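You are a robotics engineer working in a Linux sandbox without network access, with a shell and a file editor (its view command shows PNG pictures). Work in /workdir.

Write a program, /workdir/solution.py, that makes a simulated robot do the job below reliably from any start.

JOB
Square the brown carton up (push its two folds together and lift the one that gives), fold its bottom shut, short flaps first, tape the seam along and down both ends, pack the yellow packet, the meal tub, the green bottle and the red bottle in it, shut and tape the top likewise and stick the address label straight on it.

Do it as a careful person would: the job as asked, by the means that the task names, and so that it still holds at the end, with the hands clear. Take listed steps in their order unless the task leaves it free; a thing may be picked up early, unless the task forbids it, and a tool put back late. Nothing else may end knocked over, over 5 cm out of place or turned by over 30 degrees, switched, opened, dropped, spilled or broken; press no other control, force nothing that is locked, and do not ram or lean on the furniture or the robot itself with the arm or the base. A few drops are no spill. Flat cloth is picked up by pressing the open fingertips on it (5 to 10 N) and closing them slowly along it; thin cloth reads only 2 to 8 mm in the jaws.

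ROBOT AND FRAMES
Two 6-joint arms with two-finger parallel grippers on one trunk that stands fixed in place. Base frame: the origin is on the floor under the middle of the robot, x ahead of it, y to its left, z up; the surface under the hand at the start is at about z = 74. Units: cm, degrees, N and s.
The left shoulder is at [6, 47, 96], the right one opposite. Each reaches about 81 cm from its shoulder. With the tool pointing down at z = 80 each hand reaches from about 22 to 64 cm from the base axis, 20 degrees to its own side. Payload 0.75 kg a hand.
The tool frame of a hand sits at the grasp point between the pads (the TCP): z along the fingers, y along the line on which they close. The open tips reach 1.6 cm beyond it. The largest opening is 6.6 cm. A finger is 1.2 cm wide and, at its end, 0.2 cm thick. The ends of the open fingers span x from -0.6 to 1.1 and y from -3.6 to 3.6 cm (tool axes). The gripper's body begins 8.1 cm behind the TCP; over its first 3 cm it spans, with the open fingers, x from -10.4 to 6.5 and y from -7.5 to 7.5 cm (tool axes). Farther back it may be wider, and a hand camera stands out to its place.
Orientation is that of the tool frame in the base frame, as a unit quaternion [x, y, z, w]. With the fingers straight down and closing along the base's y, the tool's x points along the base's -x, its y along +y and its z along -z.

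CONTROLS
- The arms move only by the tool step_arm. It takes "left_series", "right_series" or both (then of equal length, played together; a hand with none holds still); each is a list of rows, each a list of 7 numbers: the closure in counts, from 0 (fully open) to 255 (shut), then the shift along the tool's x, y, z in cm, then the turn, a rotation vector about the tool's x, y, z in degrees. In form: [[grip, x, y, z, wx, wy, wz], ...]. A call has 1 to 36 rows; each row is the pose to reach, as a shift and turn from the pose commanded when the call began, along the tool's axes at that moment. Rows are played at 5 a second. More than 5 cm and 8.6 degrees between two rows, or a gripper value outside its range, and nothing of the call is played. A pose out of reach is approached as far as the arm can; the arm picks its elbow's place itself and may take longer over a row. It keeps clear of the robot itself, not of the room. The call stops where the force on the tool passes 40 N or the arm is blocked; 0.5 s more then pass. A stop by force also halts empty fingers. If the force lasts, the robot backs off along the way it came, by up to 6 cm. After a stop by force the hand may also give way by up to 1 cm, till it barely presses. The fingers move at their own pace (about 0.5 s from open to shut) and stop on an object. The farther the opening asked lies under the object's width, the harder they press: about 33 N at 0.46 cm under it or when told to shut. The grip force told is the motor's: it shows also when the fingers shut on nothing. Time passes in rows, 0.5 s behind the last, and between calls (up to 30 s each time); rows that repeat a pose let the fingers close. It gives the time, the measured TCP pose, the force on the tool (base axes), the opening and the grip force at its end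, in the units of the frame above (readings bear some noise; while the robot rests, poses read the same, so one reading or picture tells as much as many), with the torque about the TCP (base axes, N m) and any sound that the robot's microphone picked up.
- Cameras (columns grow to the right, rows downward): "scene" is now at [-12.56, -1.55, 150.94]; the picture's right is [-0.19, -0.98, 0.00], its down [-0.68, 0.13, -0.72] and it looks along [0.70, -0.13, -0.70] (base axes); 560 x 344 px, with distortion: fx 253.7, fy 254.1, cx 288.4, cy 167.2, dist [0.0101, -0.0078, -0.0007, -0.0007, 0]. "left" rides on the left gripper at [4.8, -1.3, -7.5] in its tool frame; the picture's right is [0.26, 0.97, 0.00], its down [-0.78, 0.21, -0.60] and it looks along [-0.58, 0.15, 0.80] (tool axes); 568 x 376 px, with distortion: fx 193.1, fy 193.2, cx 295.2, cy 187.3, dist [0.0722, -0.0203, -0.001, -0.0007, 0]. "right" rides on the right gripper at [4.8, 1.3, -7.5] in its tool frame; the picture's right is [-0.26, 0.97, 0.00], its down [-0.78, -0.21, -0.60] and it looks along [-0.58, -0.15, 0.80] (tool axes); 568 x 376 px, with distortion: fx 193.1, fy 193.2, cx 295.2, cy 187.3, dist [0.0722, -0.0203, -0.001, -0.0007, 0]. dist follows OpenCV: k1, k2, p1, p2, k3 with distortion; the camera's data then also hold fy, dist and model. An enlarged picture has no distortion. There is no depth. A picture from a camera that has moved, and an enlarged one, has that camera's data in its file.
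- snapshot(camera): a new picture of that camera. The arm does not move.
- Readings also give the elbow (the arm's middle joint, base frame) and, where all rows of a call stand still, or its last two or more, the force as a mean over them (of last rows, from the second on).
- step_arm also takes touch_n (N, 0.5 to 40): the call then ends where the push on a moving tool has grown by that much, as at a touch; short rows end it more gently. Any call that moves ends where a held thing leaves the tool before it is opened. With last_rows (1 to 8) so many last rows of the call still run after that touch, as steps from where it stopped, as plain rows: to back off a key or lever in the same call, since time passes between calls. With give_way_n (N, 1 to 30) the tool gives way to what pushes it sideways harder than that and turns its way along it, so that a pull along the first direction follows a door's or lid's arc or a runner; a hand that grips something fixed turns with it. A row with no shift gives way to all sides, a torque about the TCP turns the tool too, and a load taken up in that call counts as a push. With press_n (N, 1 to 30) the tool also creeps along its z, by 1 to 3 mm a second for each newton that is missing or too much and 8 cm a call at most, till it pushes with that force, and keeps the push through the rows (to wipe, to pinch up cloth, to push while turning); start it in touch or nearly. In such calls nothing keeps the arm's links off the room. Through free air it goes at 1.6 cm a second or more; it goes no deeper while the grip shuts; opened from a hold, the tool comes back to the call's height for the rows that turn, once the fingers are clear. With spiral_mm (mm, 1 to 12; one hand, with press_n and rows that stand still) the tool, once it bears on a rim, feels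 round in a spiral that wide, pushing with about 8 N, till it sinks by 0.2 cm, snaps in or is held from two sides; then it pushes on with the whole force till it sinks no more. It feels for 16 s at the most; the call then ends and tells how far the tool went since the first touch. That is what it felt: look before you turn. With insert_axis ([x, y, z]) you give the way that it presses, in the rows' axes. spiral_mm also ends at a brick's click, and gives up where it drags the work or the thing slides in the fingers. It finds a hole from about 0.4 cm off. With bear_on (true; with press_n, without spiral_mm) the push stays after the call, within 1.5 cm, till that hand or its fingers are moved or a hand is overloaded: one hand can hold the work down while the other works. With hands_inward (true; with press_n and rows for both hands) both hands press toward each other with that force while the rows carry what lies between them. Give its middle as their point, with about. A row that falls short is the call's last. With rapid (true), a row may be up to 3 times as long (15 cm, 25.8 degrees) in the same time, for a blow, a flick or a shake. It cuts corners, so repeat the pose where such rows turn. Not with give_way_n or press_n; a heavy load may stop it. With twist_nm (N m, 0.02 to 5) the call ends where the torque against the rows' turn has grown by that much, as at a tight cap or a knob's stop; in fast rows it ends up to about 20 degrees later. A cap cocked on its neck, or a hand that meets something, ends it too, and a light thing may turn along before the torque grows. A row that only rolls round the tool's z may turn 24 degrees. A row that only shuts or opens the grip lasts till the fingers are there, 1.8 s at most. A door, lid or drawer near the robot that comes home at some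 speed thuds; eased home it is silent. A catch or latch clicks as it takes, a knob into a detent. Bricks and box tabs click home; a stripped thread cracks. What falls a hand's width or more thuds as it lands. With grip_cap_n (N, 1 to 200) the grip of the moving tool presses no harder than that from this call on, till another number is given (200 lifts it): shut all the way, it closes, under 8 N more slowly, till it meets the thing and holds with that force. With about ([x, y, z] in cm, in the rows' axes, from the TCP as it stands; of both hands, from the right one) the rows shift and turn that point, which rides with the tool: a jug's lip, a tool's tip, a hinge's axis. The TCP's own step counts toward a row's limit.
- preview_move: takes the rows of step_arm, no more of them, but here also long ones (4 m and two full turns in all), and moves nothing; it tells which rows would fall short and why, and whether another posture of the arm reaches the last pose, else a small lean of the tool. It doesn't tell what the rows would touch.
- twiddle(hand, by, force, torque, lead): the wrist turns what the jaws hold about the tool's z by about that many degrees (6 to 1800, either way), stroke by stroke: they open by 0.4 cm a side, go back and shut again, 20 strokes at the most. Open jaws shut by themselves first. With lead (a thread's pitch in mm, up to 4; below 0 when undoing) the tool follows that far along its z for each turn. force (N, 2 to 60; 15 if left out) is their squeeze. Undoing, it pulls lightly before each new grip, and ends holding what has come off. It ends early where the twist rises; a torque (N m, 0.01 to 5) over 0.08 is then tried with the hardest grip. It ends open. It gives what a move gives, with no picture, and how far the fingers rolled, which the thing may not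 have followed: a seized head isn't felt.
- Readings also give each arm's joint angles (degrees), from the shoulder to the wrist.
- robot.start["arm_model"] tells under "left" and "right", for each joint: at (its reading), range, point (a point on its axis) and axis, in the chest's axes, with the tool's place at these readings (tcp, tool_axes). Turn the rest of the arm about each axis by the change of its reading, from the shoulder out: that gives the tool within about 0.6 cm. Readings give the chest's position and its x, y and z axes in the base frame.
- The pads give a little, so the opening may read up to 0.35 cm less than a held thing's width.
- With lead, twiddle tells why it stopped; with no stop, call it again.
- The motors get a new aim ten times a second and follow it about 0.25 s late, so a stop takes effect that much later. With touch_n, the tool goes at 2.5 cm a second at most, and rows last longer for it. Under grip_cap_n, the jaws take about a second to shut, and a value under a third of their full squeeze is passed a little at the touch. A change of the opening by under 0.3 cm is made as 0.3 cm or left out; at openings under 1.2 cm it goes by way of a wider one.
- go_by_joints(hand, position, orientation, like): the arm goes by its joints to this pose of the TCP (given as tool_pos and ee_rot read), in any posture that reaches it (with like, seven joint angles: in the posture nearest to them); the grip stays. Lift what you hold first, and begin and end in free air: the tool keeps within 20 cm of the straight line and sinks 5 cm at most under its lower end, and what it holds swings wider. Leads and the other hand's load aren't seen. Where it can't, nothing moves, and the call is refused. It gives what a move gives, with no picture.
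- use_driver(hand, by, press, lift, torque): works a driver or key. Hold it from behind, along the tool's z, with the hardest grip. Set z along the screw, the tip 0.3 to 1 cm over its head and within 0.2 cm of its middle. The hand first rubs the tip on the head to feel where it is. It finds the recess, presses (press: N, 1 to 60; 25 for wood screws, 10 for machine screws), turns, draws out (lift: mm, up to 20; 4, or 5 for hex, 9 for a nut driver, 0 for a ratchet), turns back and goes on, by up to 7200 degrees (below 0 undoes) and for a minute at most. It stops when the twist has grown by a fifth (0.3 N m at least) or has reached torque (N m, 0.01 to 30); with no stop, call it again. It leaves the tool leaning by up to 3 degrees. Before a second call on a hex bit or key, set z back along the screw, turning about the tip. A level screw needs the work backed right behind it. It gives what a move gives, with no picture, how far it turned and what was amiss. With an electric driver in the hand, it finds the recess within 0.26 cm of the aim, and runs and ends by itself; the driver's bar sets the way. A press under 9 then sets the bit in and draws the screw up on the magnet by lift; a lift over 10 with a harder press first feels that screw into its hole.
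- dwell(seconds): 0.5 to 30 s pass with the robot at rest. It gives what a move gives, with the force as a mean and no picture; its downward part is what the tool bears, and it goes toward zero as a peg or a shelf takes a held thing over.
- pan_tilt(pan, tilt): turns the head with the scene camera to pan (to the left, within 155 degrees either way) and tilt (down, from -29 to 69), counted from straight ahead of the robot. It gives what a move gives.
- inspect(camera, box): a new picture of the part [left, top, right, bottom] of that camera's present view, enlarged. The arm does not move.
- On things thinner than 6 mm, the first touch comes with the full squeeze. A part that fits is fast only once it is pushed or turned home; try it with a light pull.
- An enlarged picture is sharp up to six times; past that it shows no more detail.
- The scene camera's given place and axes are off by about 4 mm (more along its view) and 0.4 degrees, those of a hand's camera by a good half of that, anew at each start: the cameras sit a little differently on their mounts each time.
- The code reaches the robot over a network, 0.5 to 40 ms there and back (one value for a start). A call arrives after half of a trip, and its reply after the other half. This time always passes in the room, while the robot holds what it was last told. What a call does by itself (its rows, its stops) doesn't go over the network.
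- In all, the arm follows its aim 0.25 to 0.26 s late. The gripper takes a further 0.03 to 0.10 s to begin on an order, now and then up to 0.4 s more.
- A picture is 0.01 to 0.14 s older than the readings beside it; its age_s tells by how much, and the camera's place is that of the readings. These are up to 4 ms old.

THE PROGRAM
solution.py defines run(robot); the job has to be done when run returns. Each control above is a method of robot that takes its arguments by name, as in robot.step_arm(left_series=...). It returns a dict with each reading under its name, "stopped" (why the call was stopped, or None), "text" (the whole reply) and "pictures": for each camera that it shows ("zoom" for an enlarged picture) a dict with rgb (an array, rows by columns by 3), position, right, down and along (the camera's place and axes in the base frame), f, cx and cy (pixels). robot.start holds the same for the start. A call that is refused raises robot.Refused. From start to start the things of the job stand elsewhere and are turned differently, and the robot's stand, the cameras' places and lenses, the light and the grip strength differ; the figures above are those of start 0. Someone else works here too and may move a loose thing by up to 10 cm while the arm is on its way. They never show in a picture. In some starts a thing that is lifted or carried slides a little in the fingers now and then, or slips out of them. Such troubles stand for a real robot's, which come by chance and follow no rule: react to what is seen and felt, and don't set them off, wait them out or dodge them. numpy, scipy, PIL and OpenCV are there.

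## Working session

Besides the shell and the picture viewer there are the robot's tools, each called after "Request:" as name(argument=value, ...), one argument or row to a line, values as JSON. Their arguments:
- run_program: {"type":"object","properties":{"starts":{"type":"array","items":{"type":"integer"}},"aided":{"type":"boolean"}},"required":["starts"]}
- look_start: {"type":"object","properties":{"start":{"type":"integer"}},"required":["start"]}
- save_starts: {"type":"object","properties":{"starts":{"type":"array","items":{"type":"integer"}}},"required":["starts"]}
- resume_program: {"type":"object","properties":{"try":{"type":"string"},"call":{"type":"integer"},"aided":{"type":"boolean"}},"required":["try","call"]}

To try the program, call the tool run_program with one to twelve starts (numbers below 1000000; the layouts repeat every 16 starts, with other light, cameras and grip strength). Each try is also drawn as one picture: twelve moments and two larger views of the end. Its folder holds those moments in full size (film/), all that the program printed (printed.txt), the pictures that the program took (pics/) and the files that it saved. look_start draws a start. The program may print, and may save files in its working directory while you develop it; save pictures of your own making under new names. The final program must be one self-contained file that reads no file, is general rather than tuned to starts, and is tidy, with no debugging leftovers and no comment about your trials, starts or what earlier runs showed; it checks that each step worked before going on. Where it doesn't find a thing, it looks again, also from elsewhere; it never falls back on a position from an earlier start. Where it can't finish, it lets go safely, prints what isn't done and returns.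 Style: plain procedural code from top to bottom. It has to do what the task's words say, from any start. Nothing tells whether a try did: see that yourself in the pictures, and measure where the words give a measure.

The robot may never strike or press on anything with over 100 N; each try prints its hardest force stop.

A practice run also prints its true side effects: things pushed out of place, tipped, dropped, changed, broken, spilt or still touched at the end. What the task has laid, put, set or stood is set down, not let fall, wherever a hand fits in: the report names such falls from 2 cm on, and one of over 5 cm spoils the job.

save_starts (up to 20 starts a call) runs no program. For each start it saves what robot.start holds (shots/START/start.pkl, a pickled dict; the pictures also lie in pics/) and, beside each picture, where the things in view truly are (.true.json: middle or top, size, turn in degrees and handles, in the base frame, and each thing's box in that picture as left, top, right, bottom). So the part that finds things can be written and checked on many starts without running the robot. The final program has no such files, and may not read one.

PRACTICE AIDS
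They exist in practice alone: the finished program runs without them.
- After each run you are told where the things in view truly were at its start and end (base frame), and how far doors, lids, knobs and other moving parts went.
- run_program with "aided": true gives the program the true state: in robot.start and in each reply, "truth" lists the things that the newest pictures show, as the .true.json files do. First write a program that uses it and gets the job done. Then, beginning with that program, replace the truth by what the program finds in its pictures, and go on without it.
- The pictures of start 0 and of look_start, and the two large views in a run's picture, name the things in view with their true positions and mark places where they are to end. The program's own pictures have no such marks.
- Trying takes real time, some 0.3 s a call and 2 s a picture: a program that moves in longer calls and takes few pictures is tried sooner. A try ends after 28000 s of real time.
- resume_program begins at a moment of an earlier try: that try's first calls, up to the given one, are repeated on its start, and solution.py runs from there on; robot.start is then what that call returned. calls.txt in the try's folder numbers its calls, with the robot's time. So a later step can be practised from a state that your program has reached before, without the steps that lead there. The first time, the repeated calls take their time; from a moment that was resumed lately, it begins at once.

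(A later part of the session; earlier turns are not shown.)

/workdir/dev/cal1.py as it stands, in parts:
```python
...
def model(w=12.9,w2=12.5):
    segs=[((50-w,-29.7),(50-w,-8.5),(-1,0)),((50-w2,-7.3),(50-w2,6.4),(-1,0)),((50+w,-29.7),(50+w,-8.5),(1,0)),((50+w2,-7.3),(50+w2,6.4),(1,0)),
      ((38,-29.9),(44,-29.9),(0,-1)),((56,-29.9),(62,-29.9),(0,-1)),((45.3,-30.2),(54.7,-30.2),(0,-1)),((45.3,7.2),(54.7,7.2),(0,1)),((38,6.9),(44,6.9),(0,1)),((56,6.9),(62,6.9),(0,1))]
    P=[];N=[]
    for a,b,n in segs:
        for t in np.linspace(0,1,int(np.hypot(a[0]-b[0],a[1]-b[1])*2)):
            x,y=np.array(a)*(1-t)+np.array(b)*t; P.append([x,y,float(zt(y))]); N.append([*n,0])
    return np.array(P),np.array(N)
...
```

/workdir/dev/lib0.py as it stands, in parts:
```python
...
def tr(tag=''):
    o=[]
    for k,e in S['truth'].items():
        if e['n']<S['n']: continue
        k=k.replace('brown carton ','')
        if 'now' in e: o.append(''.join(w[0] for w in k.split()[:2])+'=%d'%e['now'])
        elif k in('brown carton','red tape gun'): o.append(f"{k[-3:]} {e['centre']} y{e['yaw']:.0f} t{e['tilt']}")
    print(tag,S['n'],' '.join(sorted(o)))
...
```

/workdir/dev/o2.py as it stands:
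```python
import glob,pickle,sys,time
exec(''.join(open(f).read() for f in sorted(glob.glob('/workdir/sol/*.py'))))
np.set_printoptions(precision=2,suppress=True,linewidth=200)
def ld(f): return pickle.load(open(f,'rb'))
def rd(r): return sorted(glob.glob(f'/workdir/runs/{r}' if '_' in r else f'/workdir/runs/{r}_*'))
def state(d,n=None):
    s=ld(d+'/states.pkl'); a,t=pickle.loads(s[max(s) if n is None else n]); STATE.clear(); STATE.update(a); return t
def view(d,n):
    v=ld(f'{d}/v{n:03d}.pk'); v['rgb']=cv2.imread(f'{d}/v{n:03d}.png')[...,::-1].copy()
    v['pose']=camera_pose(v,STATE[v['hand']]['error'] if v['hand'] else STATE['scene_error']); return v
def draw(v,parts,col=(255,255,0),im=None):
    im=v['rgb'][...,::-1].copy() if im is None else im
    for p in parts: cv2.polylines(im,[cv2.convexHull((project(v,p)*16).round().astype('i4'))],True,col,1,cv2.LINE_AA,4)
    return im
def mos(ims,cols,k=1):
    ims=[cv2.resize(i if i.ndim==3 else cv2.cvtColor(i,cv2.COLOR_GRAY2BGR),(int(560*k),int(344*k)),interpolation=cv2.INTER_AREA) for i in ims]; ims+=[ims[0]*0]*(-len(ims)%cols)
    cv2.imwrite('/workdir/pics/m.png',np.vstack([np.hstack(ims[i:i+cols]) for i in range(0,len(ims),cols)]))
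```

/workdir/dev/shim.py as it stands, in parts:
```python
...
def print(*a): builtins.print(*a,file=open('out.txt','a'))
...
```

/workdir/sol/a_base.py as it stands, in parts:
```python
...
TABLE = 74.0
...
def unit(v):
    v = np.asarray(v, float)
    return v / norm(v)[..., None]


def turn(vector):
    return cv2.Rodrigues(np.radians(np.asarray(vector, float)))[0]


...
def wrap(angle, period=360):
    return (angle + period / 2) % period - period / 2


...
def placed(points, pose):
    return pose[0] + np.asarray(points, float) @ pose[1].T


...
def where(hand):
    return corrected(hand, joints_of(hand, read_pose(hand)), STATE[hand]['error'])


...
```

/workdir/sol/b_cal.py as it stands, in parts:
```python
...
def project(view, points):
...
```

View /workdir/pics/m.png

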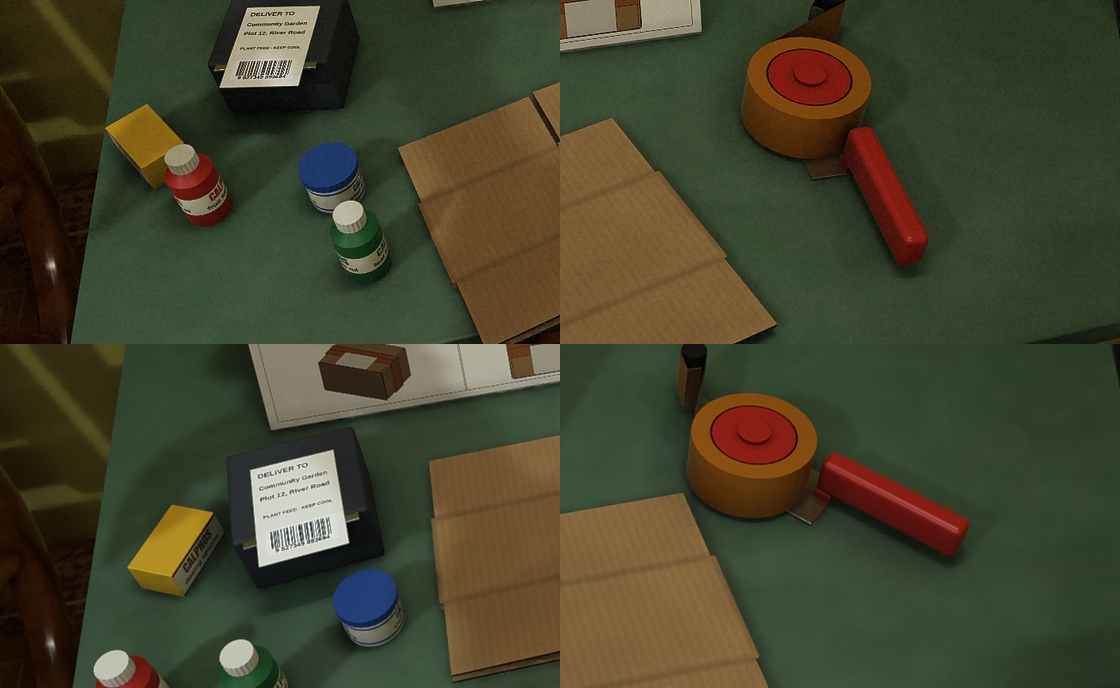

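```bash
cd /workdir; cat > sol/c_see.py <<'E'
# ---------------------------------------------------------------- finding things

def block(xs, ys, zs):
    return np.array(list(itertools.product(xs, ys, zs)), float)


def drum(*rings, middle=(0, 0)):
    """Points on rings given as (radius, height)."""
    return np.array([[middle[0] + r * np.cos(a), middle[1] + r * np.sin(a), z]
                     for r, z in rings for a in np.arange(20) * np.pi / 10])


def bottle(colour):
    return [(colour, drum((2.1, 0), (2.1, 5.8), (1.2, 7))), ('white', drum((2.1, 1.4), (2.1, 3.9))),
            (colour, drum((2.1, 3.9), (2.1, 5.8), (1.2, 7))), ('white', drum((1.2, 7.1), (1.2, 8.5)))]


# Coloured convex parts, painted in this order, about the middle of each thing's footprint.
SHAPES = {
    'yellow packet': [('any', block((-3.75, 3.75), (-2.25, 2.25), (0, 3.5))),
                      ('yellow', block((-3.75, 3.75), (-2.25, 2.25), (3.5,)))],
    'meal tub': [('any', drum((2.6, 0), (2.6, 3.5))), ('blue', drum((2.75, 3.5), (2.75, 4.5)))],
    'green bottle': bottle('green'),
    'red bottle': bottle('red'),
    'label': [('white', block((-5.7, 5.7), (-3.8, 3.8), (7.5,)))],
    'tape gun': [('tape', drum((5.35, .5), (5.35, 5.3), middle=(3.7, .9))),
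                 ('red', drum((3.6, 5.3), middle=(3.7, .9))),
                 ('red', block((-15.2, -2.6), (-2.7, -.7), (1.3, 4.5)))]}
LONG, SHORT, DEEP, FLAP, BOARD = 22., 15., 9.8, 7.5, .35


def colour_masks(view):
    if 'masks' not in view:
        rgb = cv2.GaussianBlur(view['rgb'].astype(np.float32), (0, 0), .8) + 2
        red, blue, light = np.log(rgb[..., 0] / rgb[..., 1]), np.log(rgb[..., 2] / rgb[..., 1]), rgb.max(2)
        table = (red < -.06) & (red > -.45) & (blue < -.15)
        grey = (abs(red) < .22) & (blue > red - .62) & (blue < .25) & ~table
        white = grey & (light > 1.25 * (np.median(light[table]) if table.sum() > 500 else 85))
        view['masks'] = dict(
            table=table, white=white, dark=(grey & ~white) | (light < 18), any=~table,
            card=(red > .17) & (red < .7) & (blue < -.33) & (blue > -.75 - red) & (light > 18) & ~grey,
            tape=(red > .42) & (red < .9) & (blue < -.65 - red),
            yellow=(red > .1) & (red < .47) & (blue < -1.05) & (light > 70),
            red=red > .9, blue=(blue > .3) & (red < -.3), green=(red < -.45) & (blue < -.1))
    return view['masks']


def colour_score(view, colour):
    """Per pixel, how well it agrees with a part of this colour; dark pixels may be an arm in the way."""
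    masks = colour_masks(view)
    if colour == 'any':
        return np.where(masks['table'], -.5, .2).astype(np.float32)
    return np.select([masks[colour], masks['dark'], masks['table']], [1, -.1, -1], -.5).astype(np.float32)


def agreement(view, parts):
    """Sum of the pixel scores under the painted parts, and the number of these pixels."""
    scores = view.setdefault('scores', {})
    colours = list({colour: 0 for colour, _ in parts})
    canvas = np.zeros(view['rgb'].shape[:2], np.uint8)
    for colour, points in parts:
        outline = cv2.convexHull(np.rint(project(view, points) * 16).astype(np.int32))
        cv2.fillConvexPoly(canvas, outline, colours.index(colour) + 1, cv2.LINE_8, 4)
    left, top, width, height = cv2.boundingRect(canvas)
    window = np.s_[top:top + height, left:left + width]
    for colour in set(colours) - set(scores):
        scores[colour] = colour_score(view, colour)
    total = sum(scores[colour][window][canvas[window] == k + 1].sum() for k, colour in enumerate(colours))
    return float(total), cv2.countNonZero(canvas)


def fit(views, model, start, steps):
    """The model's numbers that best explain the pictures, and the mean pixel score (1 at best)."""
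    def score(numbers):
        parts = model(numbers)
        return np.sum([agreement(view, parts) for view in views], 0)

    best, top = np.array(start, float), score(start)
    chance = np.random.default_rng(0)
    for size in .62 ** np.arange(9):
        for directions in np.eye(len(best)), np.linalg.qr(chance.normal(size=(len(best),) * 2))[0]:
            for stride in np.r_[directions, -directions] * steps * size:
                for _ in range(6):
                    trial = score(best + stride)
                    if trial[0] <= top[0]:
                        break
                    best, top = best + stride, trial
    return best, top[0] / max(top[1], 1)


def on_table(place):
    return np.array([place[0], place[1], TABLE]), turn(place[2] * Z)


def standing(shape, place):
    return [(colour, placed(points, on_table(place))) for colour, points in shape]


def search(view, shape, middle, span, yaws):
    """Best place (x, y, yaw) of a shape within span of the middle, and its score."""
    grid = block(*[np.arange(m - s, m + s + .1, .8) for m, s in zip(middle, span)], (0,))
    chance = np.random.default_rng(0)
    probes = [(colour, chance.dirichlet([2 / len(points)] * len(points), 40) @ points)
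              for colour, points in shape if colour != 'any']
    trials = []
    for yaw in yaws:
        total = np.zeros(len(grid))
        for colour, points in standing(probes, (0, 0, yaw)):
            pixels = project(view, grid[:, None] + points).astype(np.float32)
            hits = cv2.remap(colour_masks(view)[colour].astype(np.float32), pixels, None, cv2.INTER_NEAREST)
            total += np.log(hits.mean(1) + .05)
        place = np.r_[grid[total.argmax(), :2], yaw]
        trials.append((agreement(view, standing(shape, place))[0], tuple(place)))
    return fit([view], lambda place: standing(shape, place), max(trials)[1], [1.5, 1.5, 8 * (len(yaws) > 1)])


def lying_carton(place):
    """The unfolded carton on its side, from its left fold's (x, y, yaw) and the angle at that fold."""
    up = SHORT * np.array([0, -np.cos(np.radians(place[3])), np.sin(np.radians(place[3]))])
    corners = np.array([0 * Y, -LONG * Y, up - LONG * Y, up]) + BOARD * Z
    parts = []
    for k, half in enumerate(DEEP / 2 + FLAP + np.array([.4, 0, .4, 0])):
        edge = corners[[k, (k + 1) % 4]]
        edge = edge + BOARD * unit(np.cross(X, edge[1] - edge[0]))
        parts.append(('card', np.r_[edge - half * X, edge + half * X]))
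    return standing(parts, place)


def upright_carton(numbers, height):
    """The carton with its upper short creases at this height: x, y, yaw, skew, far, left, near, right flap."""
    skew = np.radians(numbers[3])
    across = SHORT / 2 * np.array([np.sin(skew), np.cos(skew), 0])
    corners = np.array([a * LONG / 2 * X + b * across for a, b in ((1, -1), (1, 1), (-1, 1), (-1, -1))])
    parts = []
    for k, fold in enumerate(np.radians(np.clip(numbers[4:], -80, 90))):
        edge = corners[[k, (k + 1) % 4]]
        outward = unit(np.cross(edge[1] - edge[0], Z))
        foot = edge + BOARD * outward
        crease = foot + (height - TABLE + .4 * (k % 2)) * Z
        parts.append(('card', np.r_[foot + .6 * (1 - k % 2) * Z, crease]))
        parts.append(('card', np.r_[crease, crease + FLAP * (np.cos(fold) * Z - np.sin(fold) * outward)]))
    return standing(parts, numbers)


E
cd dev; python3 - <<'E'
from o2 import *
ims=[]
for d in rd('050'):
    T=state(d); V=[view(d,n) for n in(4,6,45)]; t=time.time(); o=[]
    p,s=search(V[0],[(c,P-[0,0,TABLE]) for c,P in lying_carton([0,0,0,2])],[46,5],[14,14],range(-30,31,10))
    e=T['brown carton back wall']; yaw=wrap(e['yaw']+90,180); A=np.array(e['centre'])+turn(yaw*Z)@[0,26,0]; g=(p-[*A[:2],yaw]); o+=[g,round(s,2)]; g=g*[1,1,0]
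    im=[draw(V[0],[P for c,P in lying_carton([*p,2])]),None,None]
    for k in SHAPES:
        j=2 if k=='tape gun' else 1; e=T[{'tape gun':'red tape gun','label':'address label'}.get(k,k)]
        p,s=search(V[j],SHAPES[k],[48,-45] if j==2 else [47,20],[22,16],range(-90,90,15) if k in('tape gun','label','yellow packet') else [0])
        r=p-[*e['centre'][:2],e['yaw']]-g; r[2]=wrap(r[2],90); o+=[k[0],r.round(1) if p[2] else r[:2].round(1),round(s,2)]
        im[j]=draw(V[j],[P for c,P in standing(SHAPES[k],p)],im=im[j])
    print(d[-2:],*o,round(time.time()-t,1))
    if d[-2:] in('t5','14'): ims+=im
    for h,k in(('left','meal tub'),('right','tape gun')):
        e=T[{'tape gun':'red tape gun'}.get(k,k)]; p0=np.r_[e['centre'][:2],e['yaw']]+g; o=[]
        for f in sorted(glob.glob(d+'/v0*.pk')):
            v=view(d,int(f[-6:-3]))
            if v['hand']==h:
                p,s=fit([v],lambda x:standing(SHAPES[k],x),p0,[1,1,3*(h=='right')])
                if s>.4: o.append(p-p0)
        if o: print('     ',h,len(o),np.mean(o,0),np.std(o,0))
mos(ims,3,.85)
E
```

```text
Traceback (most recent call last):
  File "<stdin>", line 6, in <module>
KeyError: 'yaw'
```

View /workdir/pics/m.png

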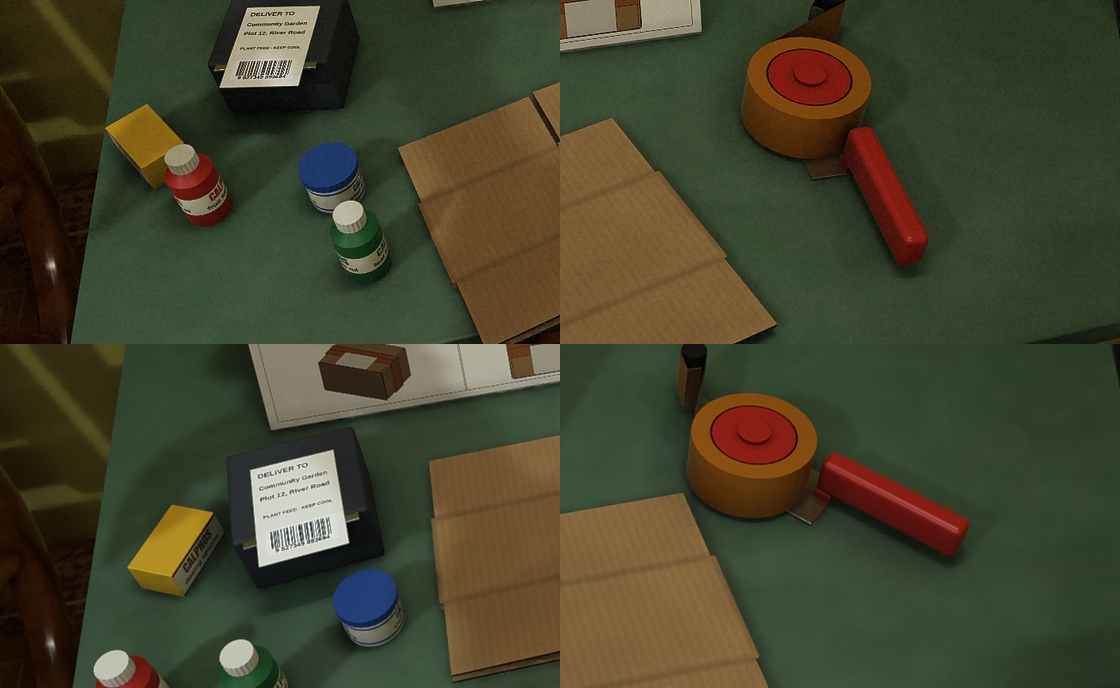

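```bash
cd /workdir && ls && ls sol dev && wc -l sol/*.py
```

```text
dev
last.sh
mk.py
mk2.py
mos.py
out.txt
pics
runs
shots
sol
solution.py
start0
survey.py
dev:
b.py
ba.pk
ba.py
ba2.py
ba3.py
ba4.py
cal1.pk
cal1.py
cal2.py
cal3.py
dry.py
e1.py
e10.py
e11.py
e12.py
e13.py
e14.py
e15.py
e16.py
e17.py
e18.py
e19.py
e2.py
e20.py
e21.py
e22.py
e23.py
e24.py
e25.py
e26.py
e27.py
e28.py
e29.py
e3.py
e4.py
e5.py
e6.py
e7.py
e8.py
e9.py
g.py
kin.py
lib0.py
o2.py
off.py
pose_sel.py
sag.py
shim.py
stiff.py
x1.py

sol:
a_base.py
b_cal.py
c_see.py
  295 sol/a_base.py
  143 sol/b_cal.py
  144 sol/c_see.py
  582 total
```

```bash
cd /workdir && cat sol/a_base.py
```

```text
"""Erects the carton, tapes its bottom, packs it, tapes its top and labels it.

A pose is (position, rotation matrix) of a TCP, in cm, in the base frame as
corrected by calibrate(). Angles are in degrees, forces in N.
"""
import itertools

import cv2
import numpy as np
from scipy.spatial import cKDTree
from scipy.spatial.transform import Rotation

X, Y, Z = np.eye(3)
TABLE = 74.0
HANDS = ('left', 'right')
SHOULDER = {'left': np.array([6., 47, 96]), 'right': np.array([6., -47, 96])}
MIRROR = {'left': np.array([-1, 1, 1, -1, 1, -1]), 'right': np.ones(6)}
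UPPER_ARM, FOREARM, HAND, ELBOW_OFFSET = 30.58, 30.0, 19.97, 11.24
JOINT_MIN = np.array([-174, -103, 3, -174, 0, -174])
JOINT_MAX = np.array([174, 69.5, 177, 174, 125, 174])
COMPLIANCE = np.array([.55, .22, .25, .73, 1.55, 5.5]) / 100    # degrees per N cm
FRICTION_LAG = np.array([.2, .5, .45, .1, .1, .25])
REST = np.array([-15, -20, 115, 0, 85, 0])
OPEN = 6.6

ROBOT = []      # the robot, while run() runs
STATE = {}      # newest readings, both arms' commands and what is known of the work


def require(condition, what):
    """Gives the job up unless the condition holds."""
    if not condition:
        raise RuntimeError(what)


# ---------------------------------------------------------------- geometry

def norm(v):
    return np.linalg.norm(v, axis=-1)


def unit(v):
    v = np.asarray(v, float)
    return v / norm(v)[..., None]


def turn(vector):
    return cv2.Rodrigues(np.radians(np.asarray(vector, float)))[0]


def turn_vector(matrix):
    return Rotation.from_matrix(matrix).as_rotvec(degrees=True)


def wrap(angle, period=360):
    return (angle + period / 2) % period - period / 2


def frame(z, x=None, y=None):
    """Tool axes with the fingers along z and the x or y axis as near as can be to the given one."""
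    z = unit(z)
    x = np.cross(y, z) if x is None else np.asarray(x, float)
    x = unit(x - z * (x @ z))
    return np.c_[x, np.cross(z, x), z]


def lean(to_x, to_y, x=None, y=None):
    """Tool axes pointing down, the wrist leaning by these angles towards x and y."""
    return frame([-np.tan(np.radians(to_x)), -np.tan(np.radians(to_y)), -1], x, y)


def tip_at(point, axes):
    return np.asarray(point, float) - axes @ [.25, 0, 1.6], axes


def shifted(pose, shift):
    return pose[0] + shift, pose[1]


def backed(pose, distance):
    return shifted(pose, -distance * pose[1][:, 2])


def swung(pose, pivot, vector):
    rotation = turn(vector)
    return pivot + rotation @ (pose[0] - pivot), rotation @ pose[1]


def placed(points, pose):
    return pose[0] + np.asarray(points, float) @ pose[1].T


def arm_chain(hand, q):
    """The six joint axes, a point on each, and the tool pose."""
    waist = turn(q[0] * Z)
    fore = waist @ turn((q[1] + q[2]) * Y)
    rolled = fore @ turn(q[3] * Z)
    tool = rolled @ turn(q[4] * Y) @ turn(q[5] * Z)
    shoulder = SHOULDER[hand]
    elbow = shoulder + UPPER_ARM * waist @ turn((q[1] + ELBOW_OFFSET) * Y)[:, 2]
    wrist = elbow + FOREARM * fore[:, 2]
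    axes = np.array([Z, waist[:, 1], waist[:, 1], fore[:, 2], rolled[:, 1], tool[:, 2]])
    points = np.array([shoulder, shoulder, elbow, wrist, wrist, wrist])
    return axes, points, (wrist + HAND * tool[:, 2], tool)


def pose_of(hand, q):
    return arm_chain(hand, q)[2]


def joints_of(hand, pose):
    """Joint angles for a pose; the arm is stretched towards a pose that is too far."""
    wrist = pose[0] - HAND * pose[1][:, 2] - SHOULDER[hand]
    span = min(norm(wrist), UPPER_ARM + FOREARM - .15)
    slope = np.degrees(np.arctan2(norm(wrist[:2]), wrist[2]))
    spare = (UPPER_ARM ** 2 - FOREARM ** 2) / span
    upper = slope - np.degrees(np.arccos((span + spare) / (2 * UPPER_ARM))) - ELBOW_OFFSET
    fore = slope + np.degrees(np.arccos((span - spare) / (2 * FOREARM)))
    waist = np.degrees(np.arctan2(wrist[1], wrist[0]))
    m = (turn(waist * Z) @ turn(fore * Y)).T @ pose[1]
    bend = [np.arctan2(m[1, 2], m[0, 2]), np.arccos(np.clip(m[2, 2], -1, 1)), np.arctan2(m[2, 1], -m[2, 0])]
    return np.r_[waist, upper, fore - upper, np.degrees(bend)]


def reach_margin(hand, pose):
    """Degrees left to the nearest joint limit, to a straight elbow or to a straight wrist."""
    q = joints_of(hand, pose)
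    return min((q - JOINT_MIN).min(), (JOINT_MAX - q).min(), q[2] - 30, q[4] - 15)


# ---------------------------------------------------------------- motion

def call(name, **arguments):
    reply = getattr(ROBOT[0], name)(**arguments)
    if 'left_tool_pos' in reply:
        STATE['read'] = {key: value for key, value in reply.items() if key != 'pictures'}
    STATE['heard'] += str(reply.get('heard') or '')
    return reply


def read_pose(hand):
    read = STATE['read']
    return np.array(read[hand + '_tool_pos']), Rotation.from_quat(read[hand + '_ee_rot']).as_matrix()


def corrected(hand, q, error):
    """True tool pose for motor angles q, given the joints' zero errors and the shoulder's shift."""
    return shifted(pose_of(hand, q + error[:6]), error[6:9])


def where(hand):
    return corrected(hand, joints_of(hand, read_pose(hand)), STATE[hand]['error'])


def gap(hand):
    return STATE['read'][hand + '_finger_gap']


def goal(hand):
    return STATE[hand]['goal']


def push(hand, force=(0, 0, 0), lever=(0, 0, 0)):
    """From the next move on the soft arm exerts this force, at the lever's end from the TCP."""
    STATE[hand]['wrench'] = np.r_[force, np.cross(lever, force)]


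def motor_angles(hand, pose):
    """What to command so that the tool, under its load, truly gets to the pose."""
    arm = STATE[hand]
    q = joints_of(hand, shifted(pose, arm['trim'] - arm['error'][6:9]))
    axes, points, _ = arm_chain(hand, q)
    torque = np.cross(axes, pose[0] - points) @ arm['wrench'][:3] + axes @ arm['wrench'][3:]
    q = q - arm['error'][:6] + COMPLIANCE * torque
    arm['lead'] = np.clip(arm['lead'] + q - arm['motors'], -FRICTION_LAG, FRICTION_LAG)
    arm['motors'] = q
    return np.clip(q + arm['lead'], JOINT_MIN, JOINT_MAX)


def rows_between(hand, a, b):
    (p, r), (s, t) = pose_of(hand, a), pose_of(hand, b)
    return max(norm(s - p) / 4.4, norm(turn_vector(r.T @ t)) / 7.6, abs(b - a)[:6].max() / 14)


def split_rows(a, b):
    """Rows of motor angles from a to b, each short enough for the robot."""
    if max(rows_between(hand, a[hand], b[hand]) for hand in a) <= 1.1:
        return [b]
    middle = {hand: (a[hand] + b[hand]) / 2 for hand in a}
    return split_rows(a, middle) + split_rows(middle, b)


def play(paths):
    """Plays equally long lists of (position, axes, opening); tells whether they ran to their end."""
    moving = list(paths)
    count = len(paths[moving[0]])
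    paths = {hand: paths.get(hand, [goal(hand) + (STATE[hand]['gap'],)] * count) for hand in HANDS}
    rows = [{hand: np.r_[STATE[hand]['sent'], STATE[hand]['gap']] for hand in HANDS}]
    for k in range(count):
        row = {hand: np.r_[motor_angles(hand, path[k]), path[k][2]] for hand, path in paths.items()}
        rows += split_rows(rows[-1], row)
    rows = rows[1:]
    while rows:
        part, series = rows[:36], {}
        for hand in HANDS:
            origin, axes = pose_of(hand, STATE[hand]['sent'])
            series[hand + '_series'] = []
            for row in part:
                p, r = pose_of(hand, row[hand])
                closure = float(np.clip((OPEN - row[hand][6]) / OPEN * 255, 0, 255))
                series[hand + '_series'].append([closure, *(axes.T @ (p - origin)).tolist(),
                                                 *turn_vector(axes.T @ r).tolist()])
        stopped = call('step_arm', **series)['stopped']
        done = len(part)
        if stopped and 'row ' in stopped:
            done = min(done, int(stopped.split('row ')[1].split()[0].strip(':,')))
        for hand in HANDS:
            STATE[hand]['gap'] = part[done - 1][hand][6]
            STATE[hand]['sent'] = joints_of(hand, read_pose(hand)) if stopped else part[-1][hand][:6]
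        if stopped and 'left the tool' not in stopped:
            for hand in moving:
                STATE[hand].update(goal=where(hand), trim=np.zeros(3))
            return False
        rows = rows[done:] or (rows[-1:] if stopped and len(rows) > 1 else [])
    for hand in moving:
        STATE[hand]['goal'] = paths[hand][-1][:2]
    return True


def between(hand, a, b, shares):
    """Poses on the line from a to b; wide turns go the way that the wrist's joints allow."""
    qa, qb = joints_of(hand, a), joints_of(hand, b)
    vector = turn_vector(a[1].T @ b[1])
    wide = norm(vector) > 30 and abs(qb - qa)[3:].max() > 45
    return [(a[0] + (b[0] - a[0]) * t,
             pose_of(hand, qa + (qb - qa) * t)[1] if wide and t < 1 else a[1] @ turn(vector * t),
             a[2] + (b[2] - a[2]) * t) for t in shares]


def move(step=4., swing=7., wait=0, **ways):
    """Moves one or both hands through poses (each may carry an opening), step cm and swing degrees a row."""
    ways = {hand: way if isinstance(way, list) else [way] for hand, way in ways.items()}
    paths = {hand: [goal(hand) + (STATE[hand]['gap'],)] for hand in ways}
    for k in range(max(map(len, ways.values()))):
        legs, count = {}, 1
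        for hand, way in ways.items():
            start = paths[hand][-1]
            legs[hand] = start, (way[min(k, len(way) - 1)] + start[2:])[:3]
            rough = between(hand, *legs[hand], np.linspace(0, 1, 5))
            angle = sum(norm(turn_vector(a[1].T @ b[1])) for a, b in zip(rough, rough[1:]))
            count = max(count, int(np.ceil(max(norm(rough[-1][0] - start[0]) / step, angle / swing))))
        for hand in ways:
            paths[hand] += between(hand, *legs[hand], np.arange(1, count + 1) / count)
    return play({hand: path[1:] + path[-1:] * wait for hand, path in paths.items()})


def grip(**gaps):
    return move(wait=3, **{hand: goal(hand) + (opening,) for hand, opening in gaps.items()})


def correct(hand, axes=(1, 1, 1), limit=1.5, point=(0, 0, 0)):
    """Trims the coming moves by what a point of the tool now lags behind its goal."""
    lag = (placed(point, goal(hand)) - placed(point, where(hand))) * axes
    STATE[hand]['trim'] = np.clip(STATE[hand]['trim'] + .8 * lag, -limit, limit)
    return norm(lag)


def settle(hand):
    if correct(hand) > .25:
        move(**{hand: goal(hand)})


def relax(*hands):
    for hand in hands:
        STATE[hand]['trim'] = np.zeros(3)
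        push(hand)


def rest(*hands):
    """Takes hands that are clear of the work out of the head camera's view."""
    relax(*hands)
    move(**{hand: pose_of(hand, REST * MIRROR[hand]) + (OPEN,) for hand in hands})


def begin(robot):
    ROBOT[:] = [robot]
    STATE.clear()
    STATE.update(read=robot.start, heard='', scene_error=np.zeros(6))
    for hand in HANDS:
        q = joints_of(hand, read_pose(hand))
        STATE[hand] = dict(goal=read_pose(hand), gap=OPEN, sent=q, motors=q, lead=np.zeros(6),
                           error=np.zeros(15))
        relax(hand)
```

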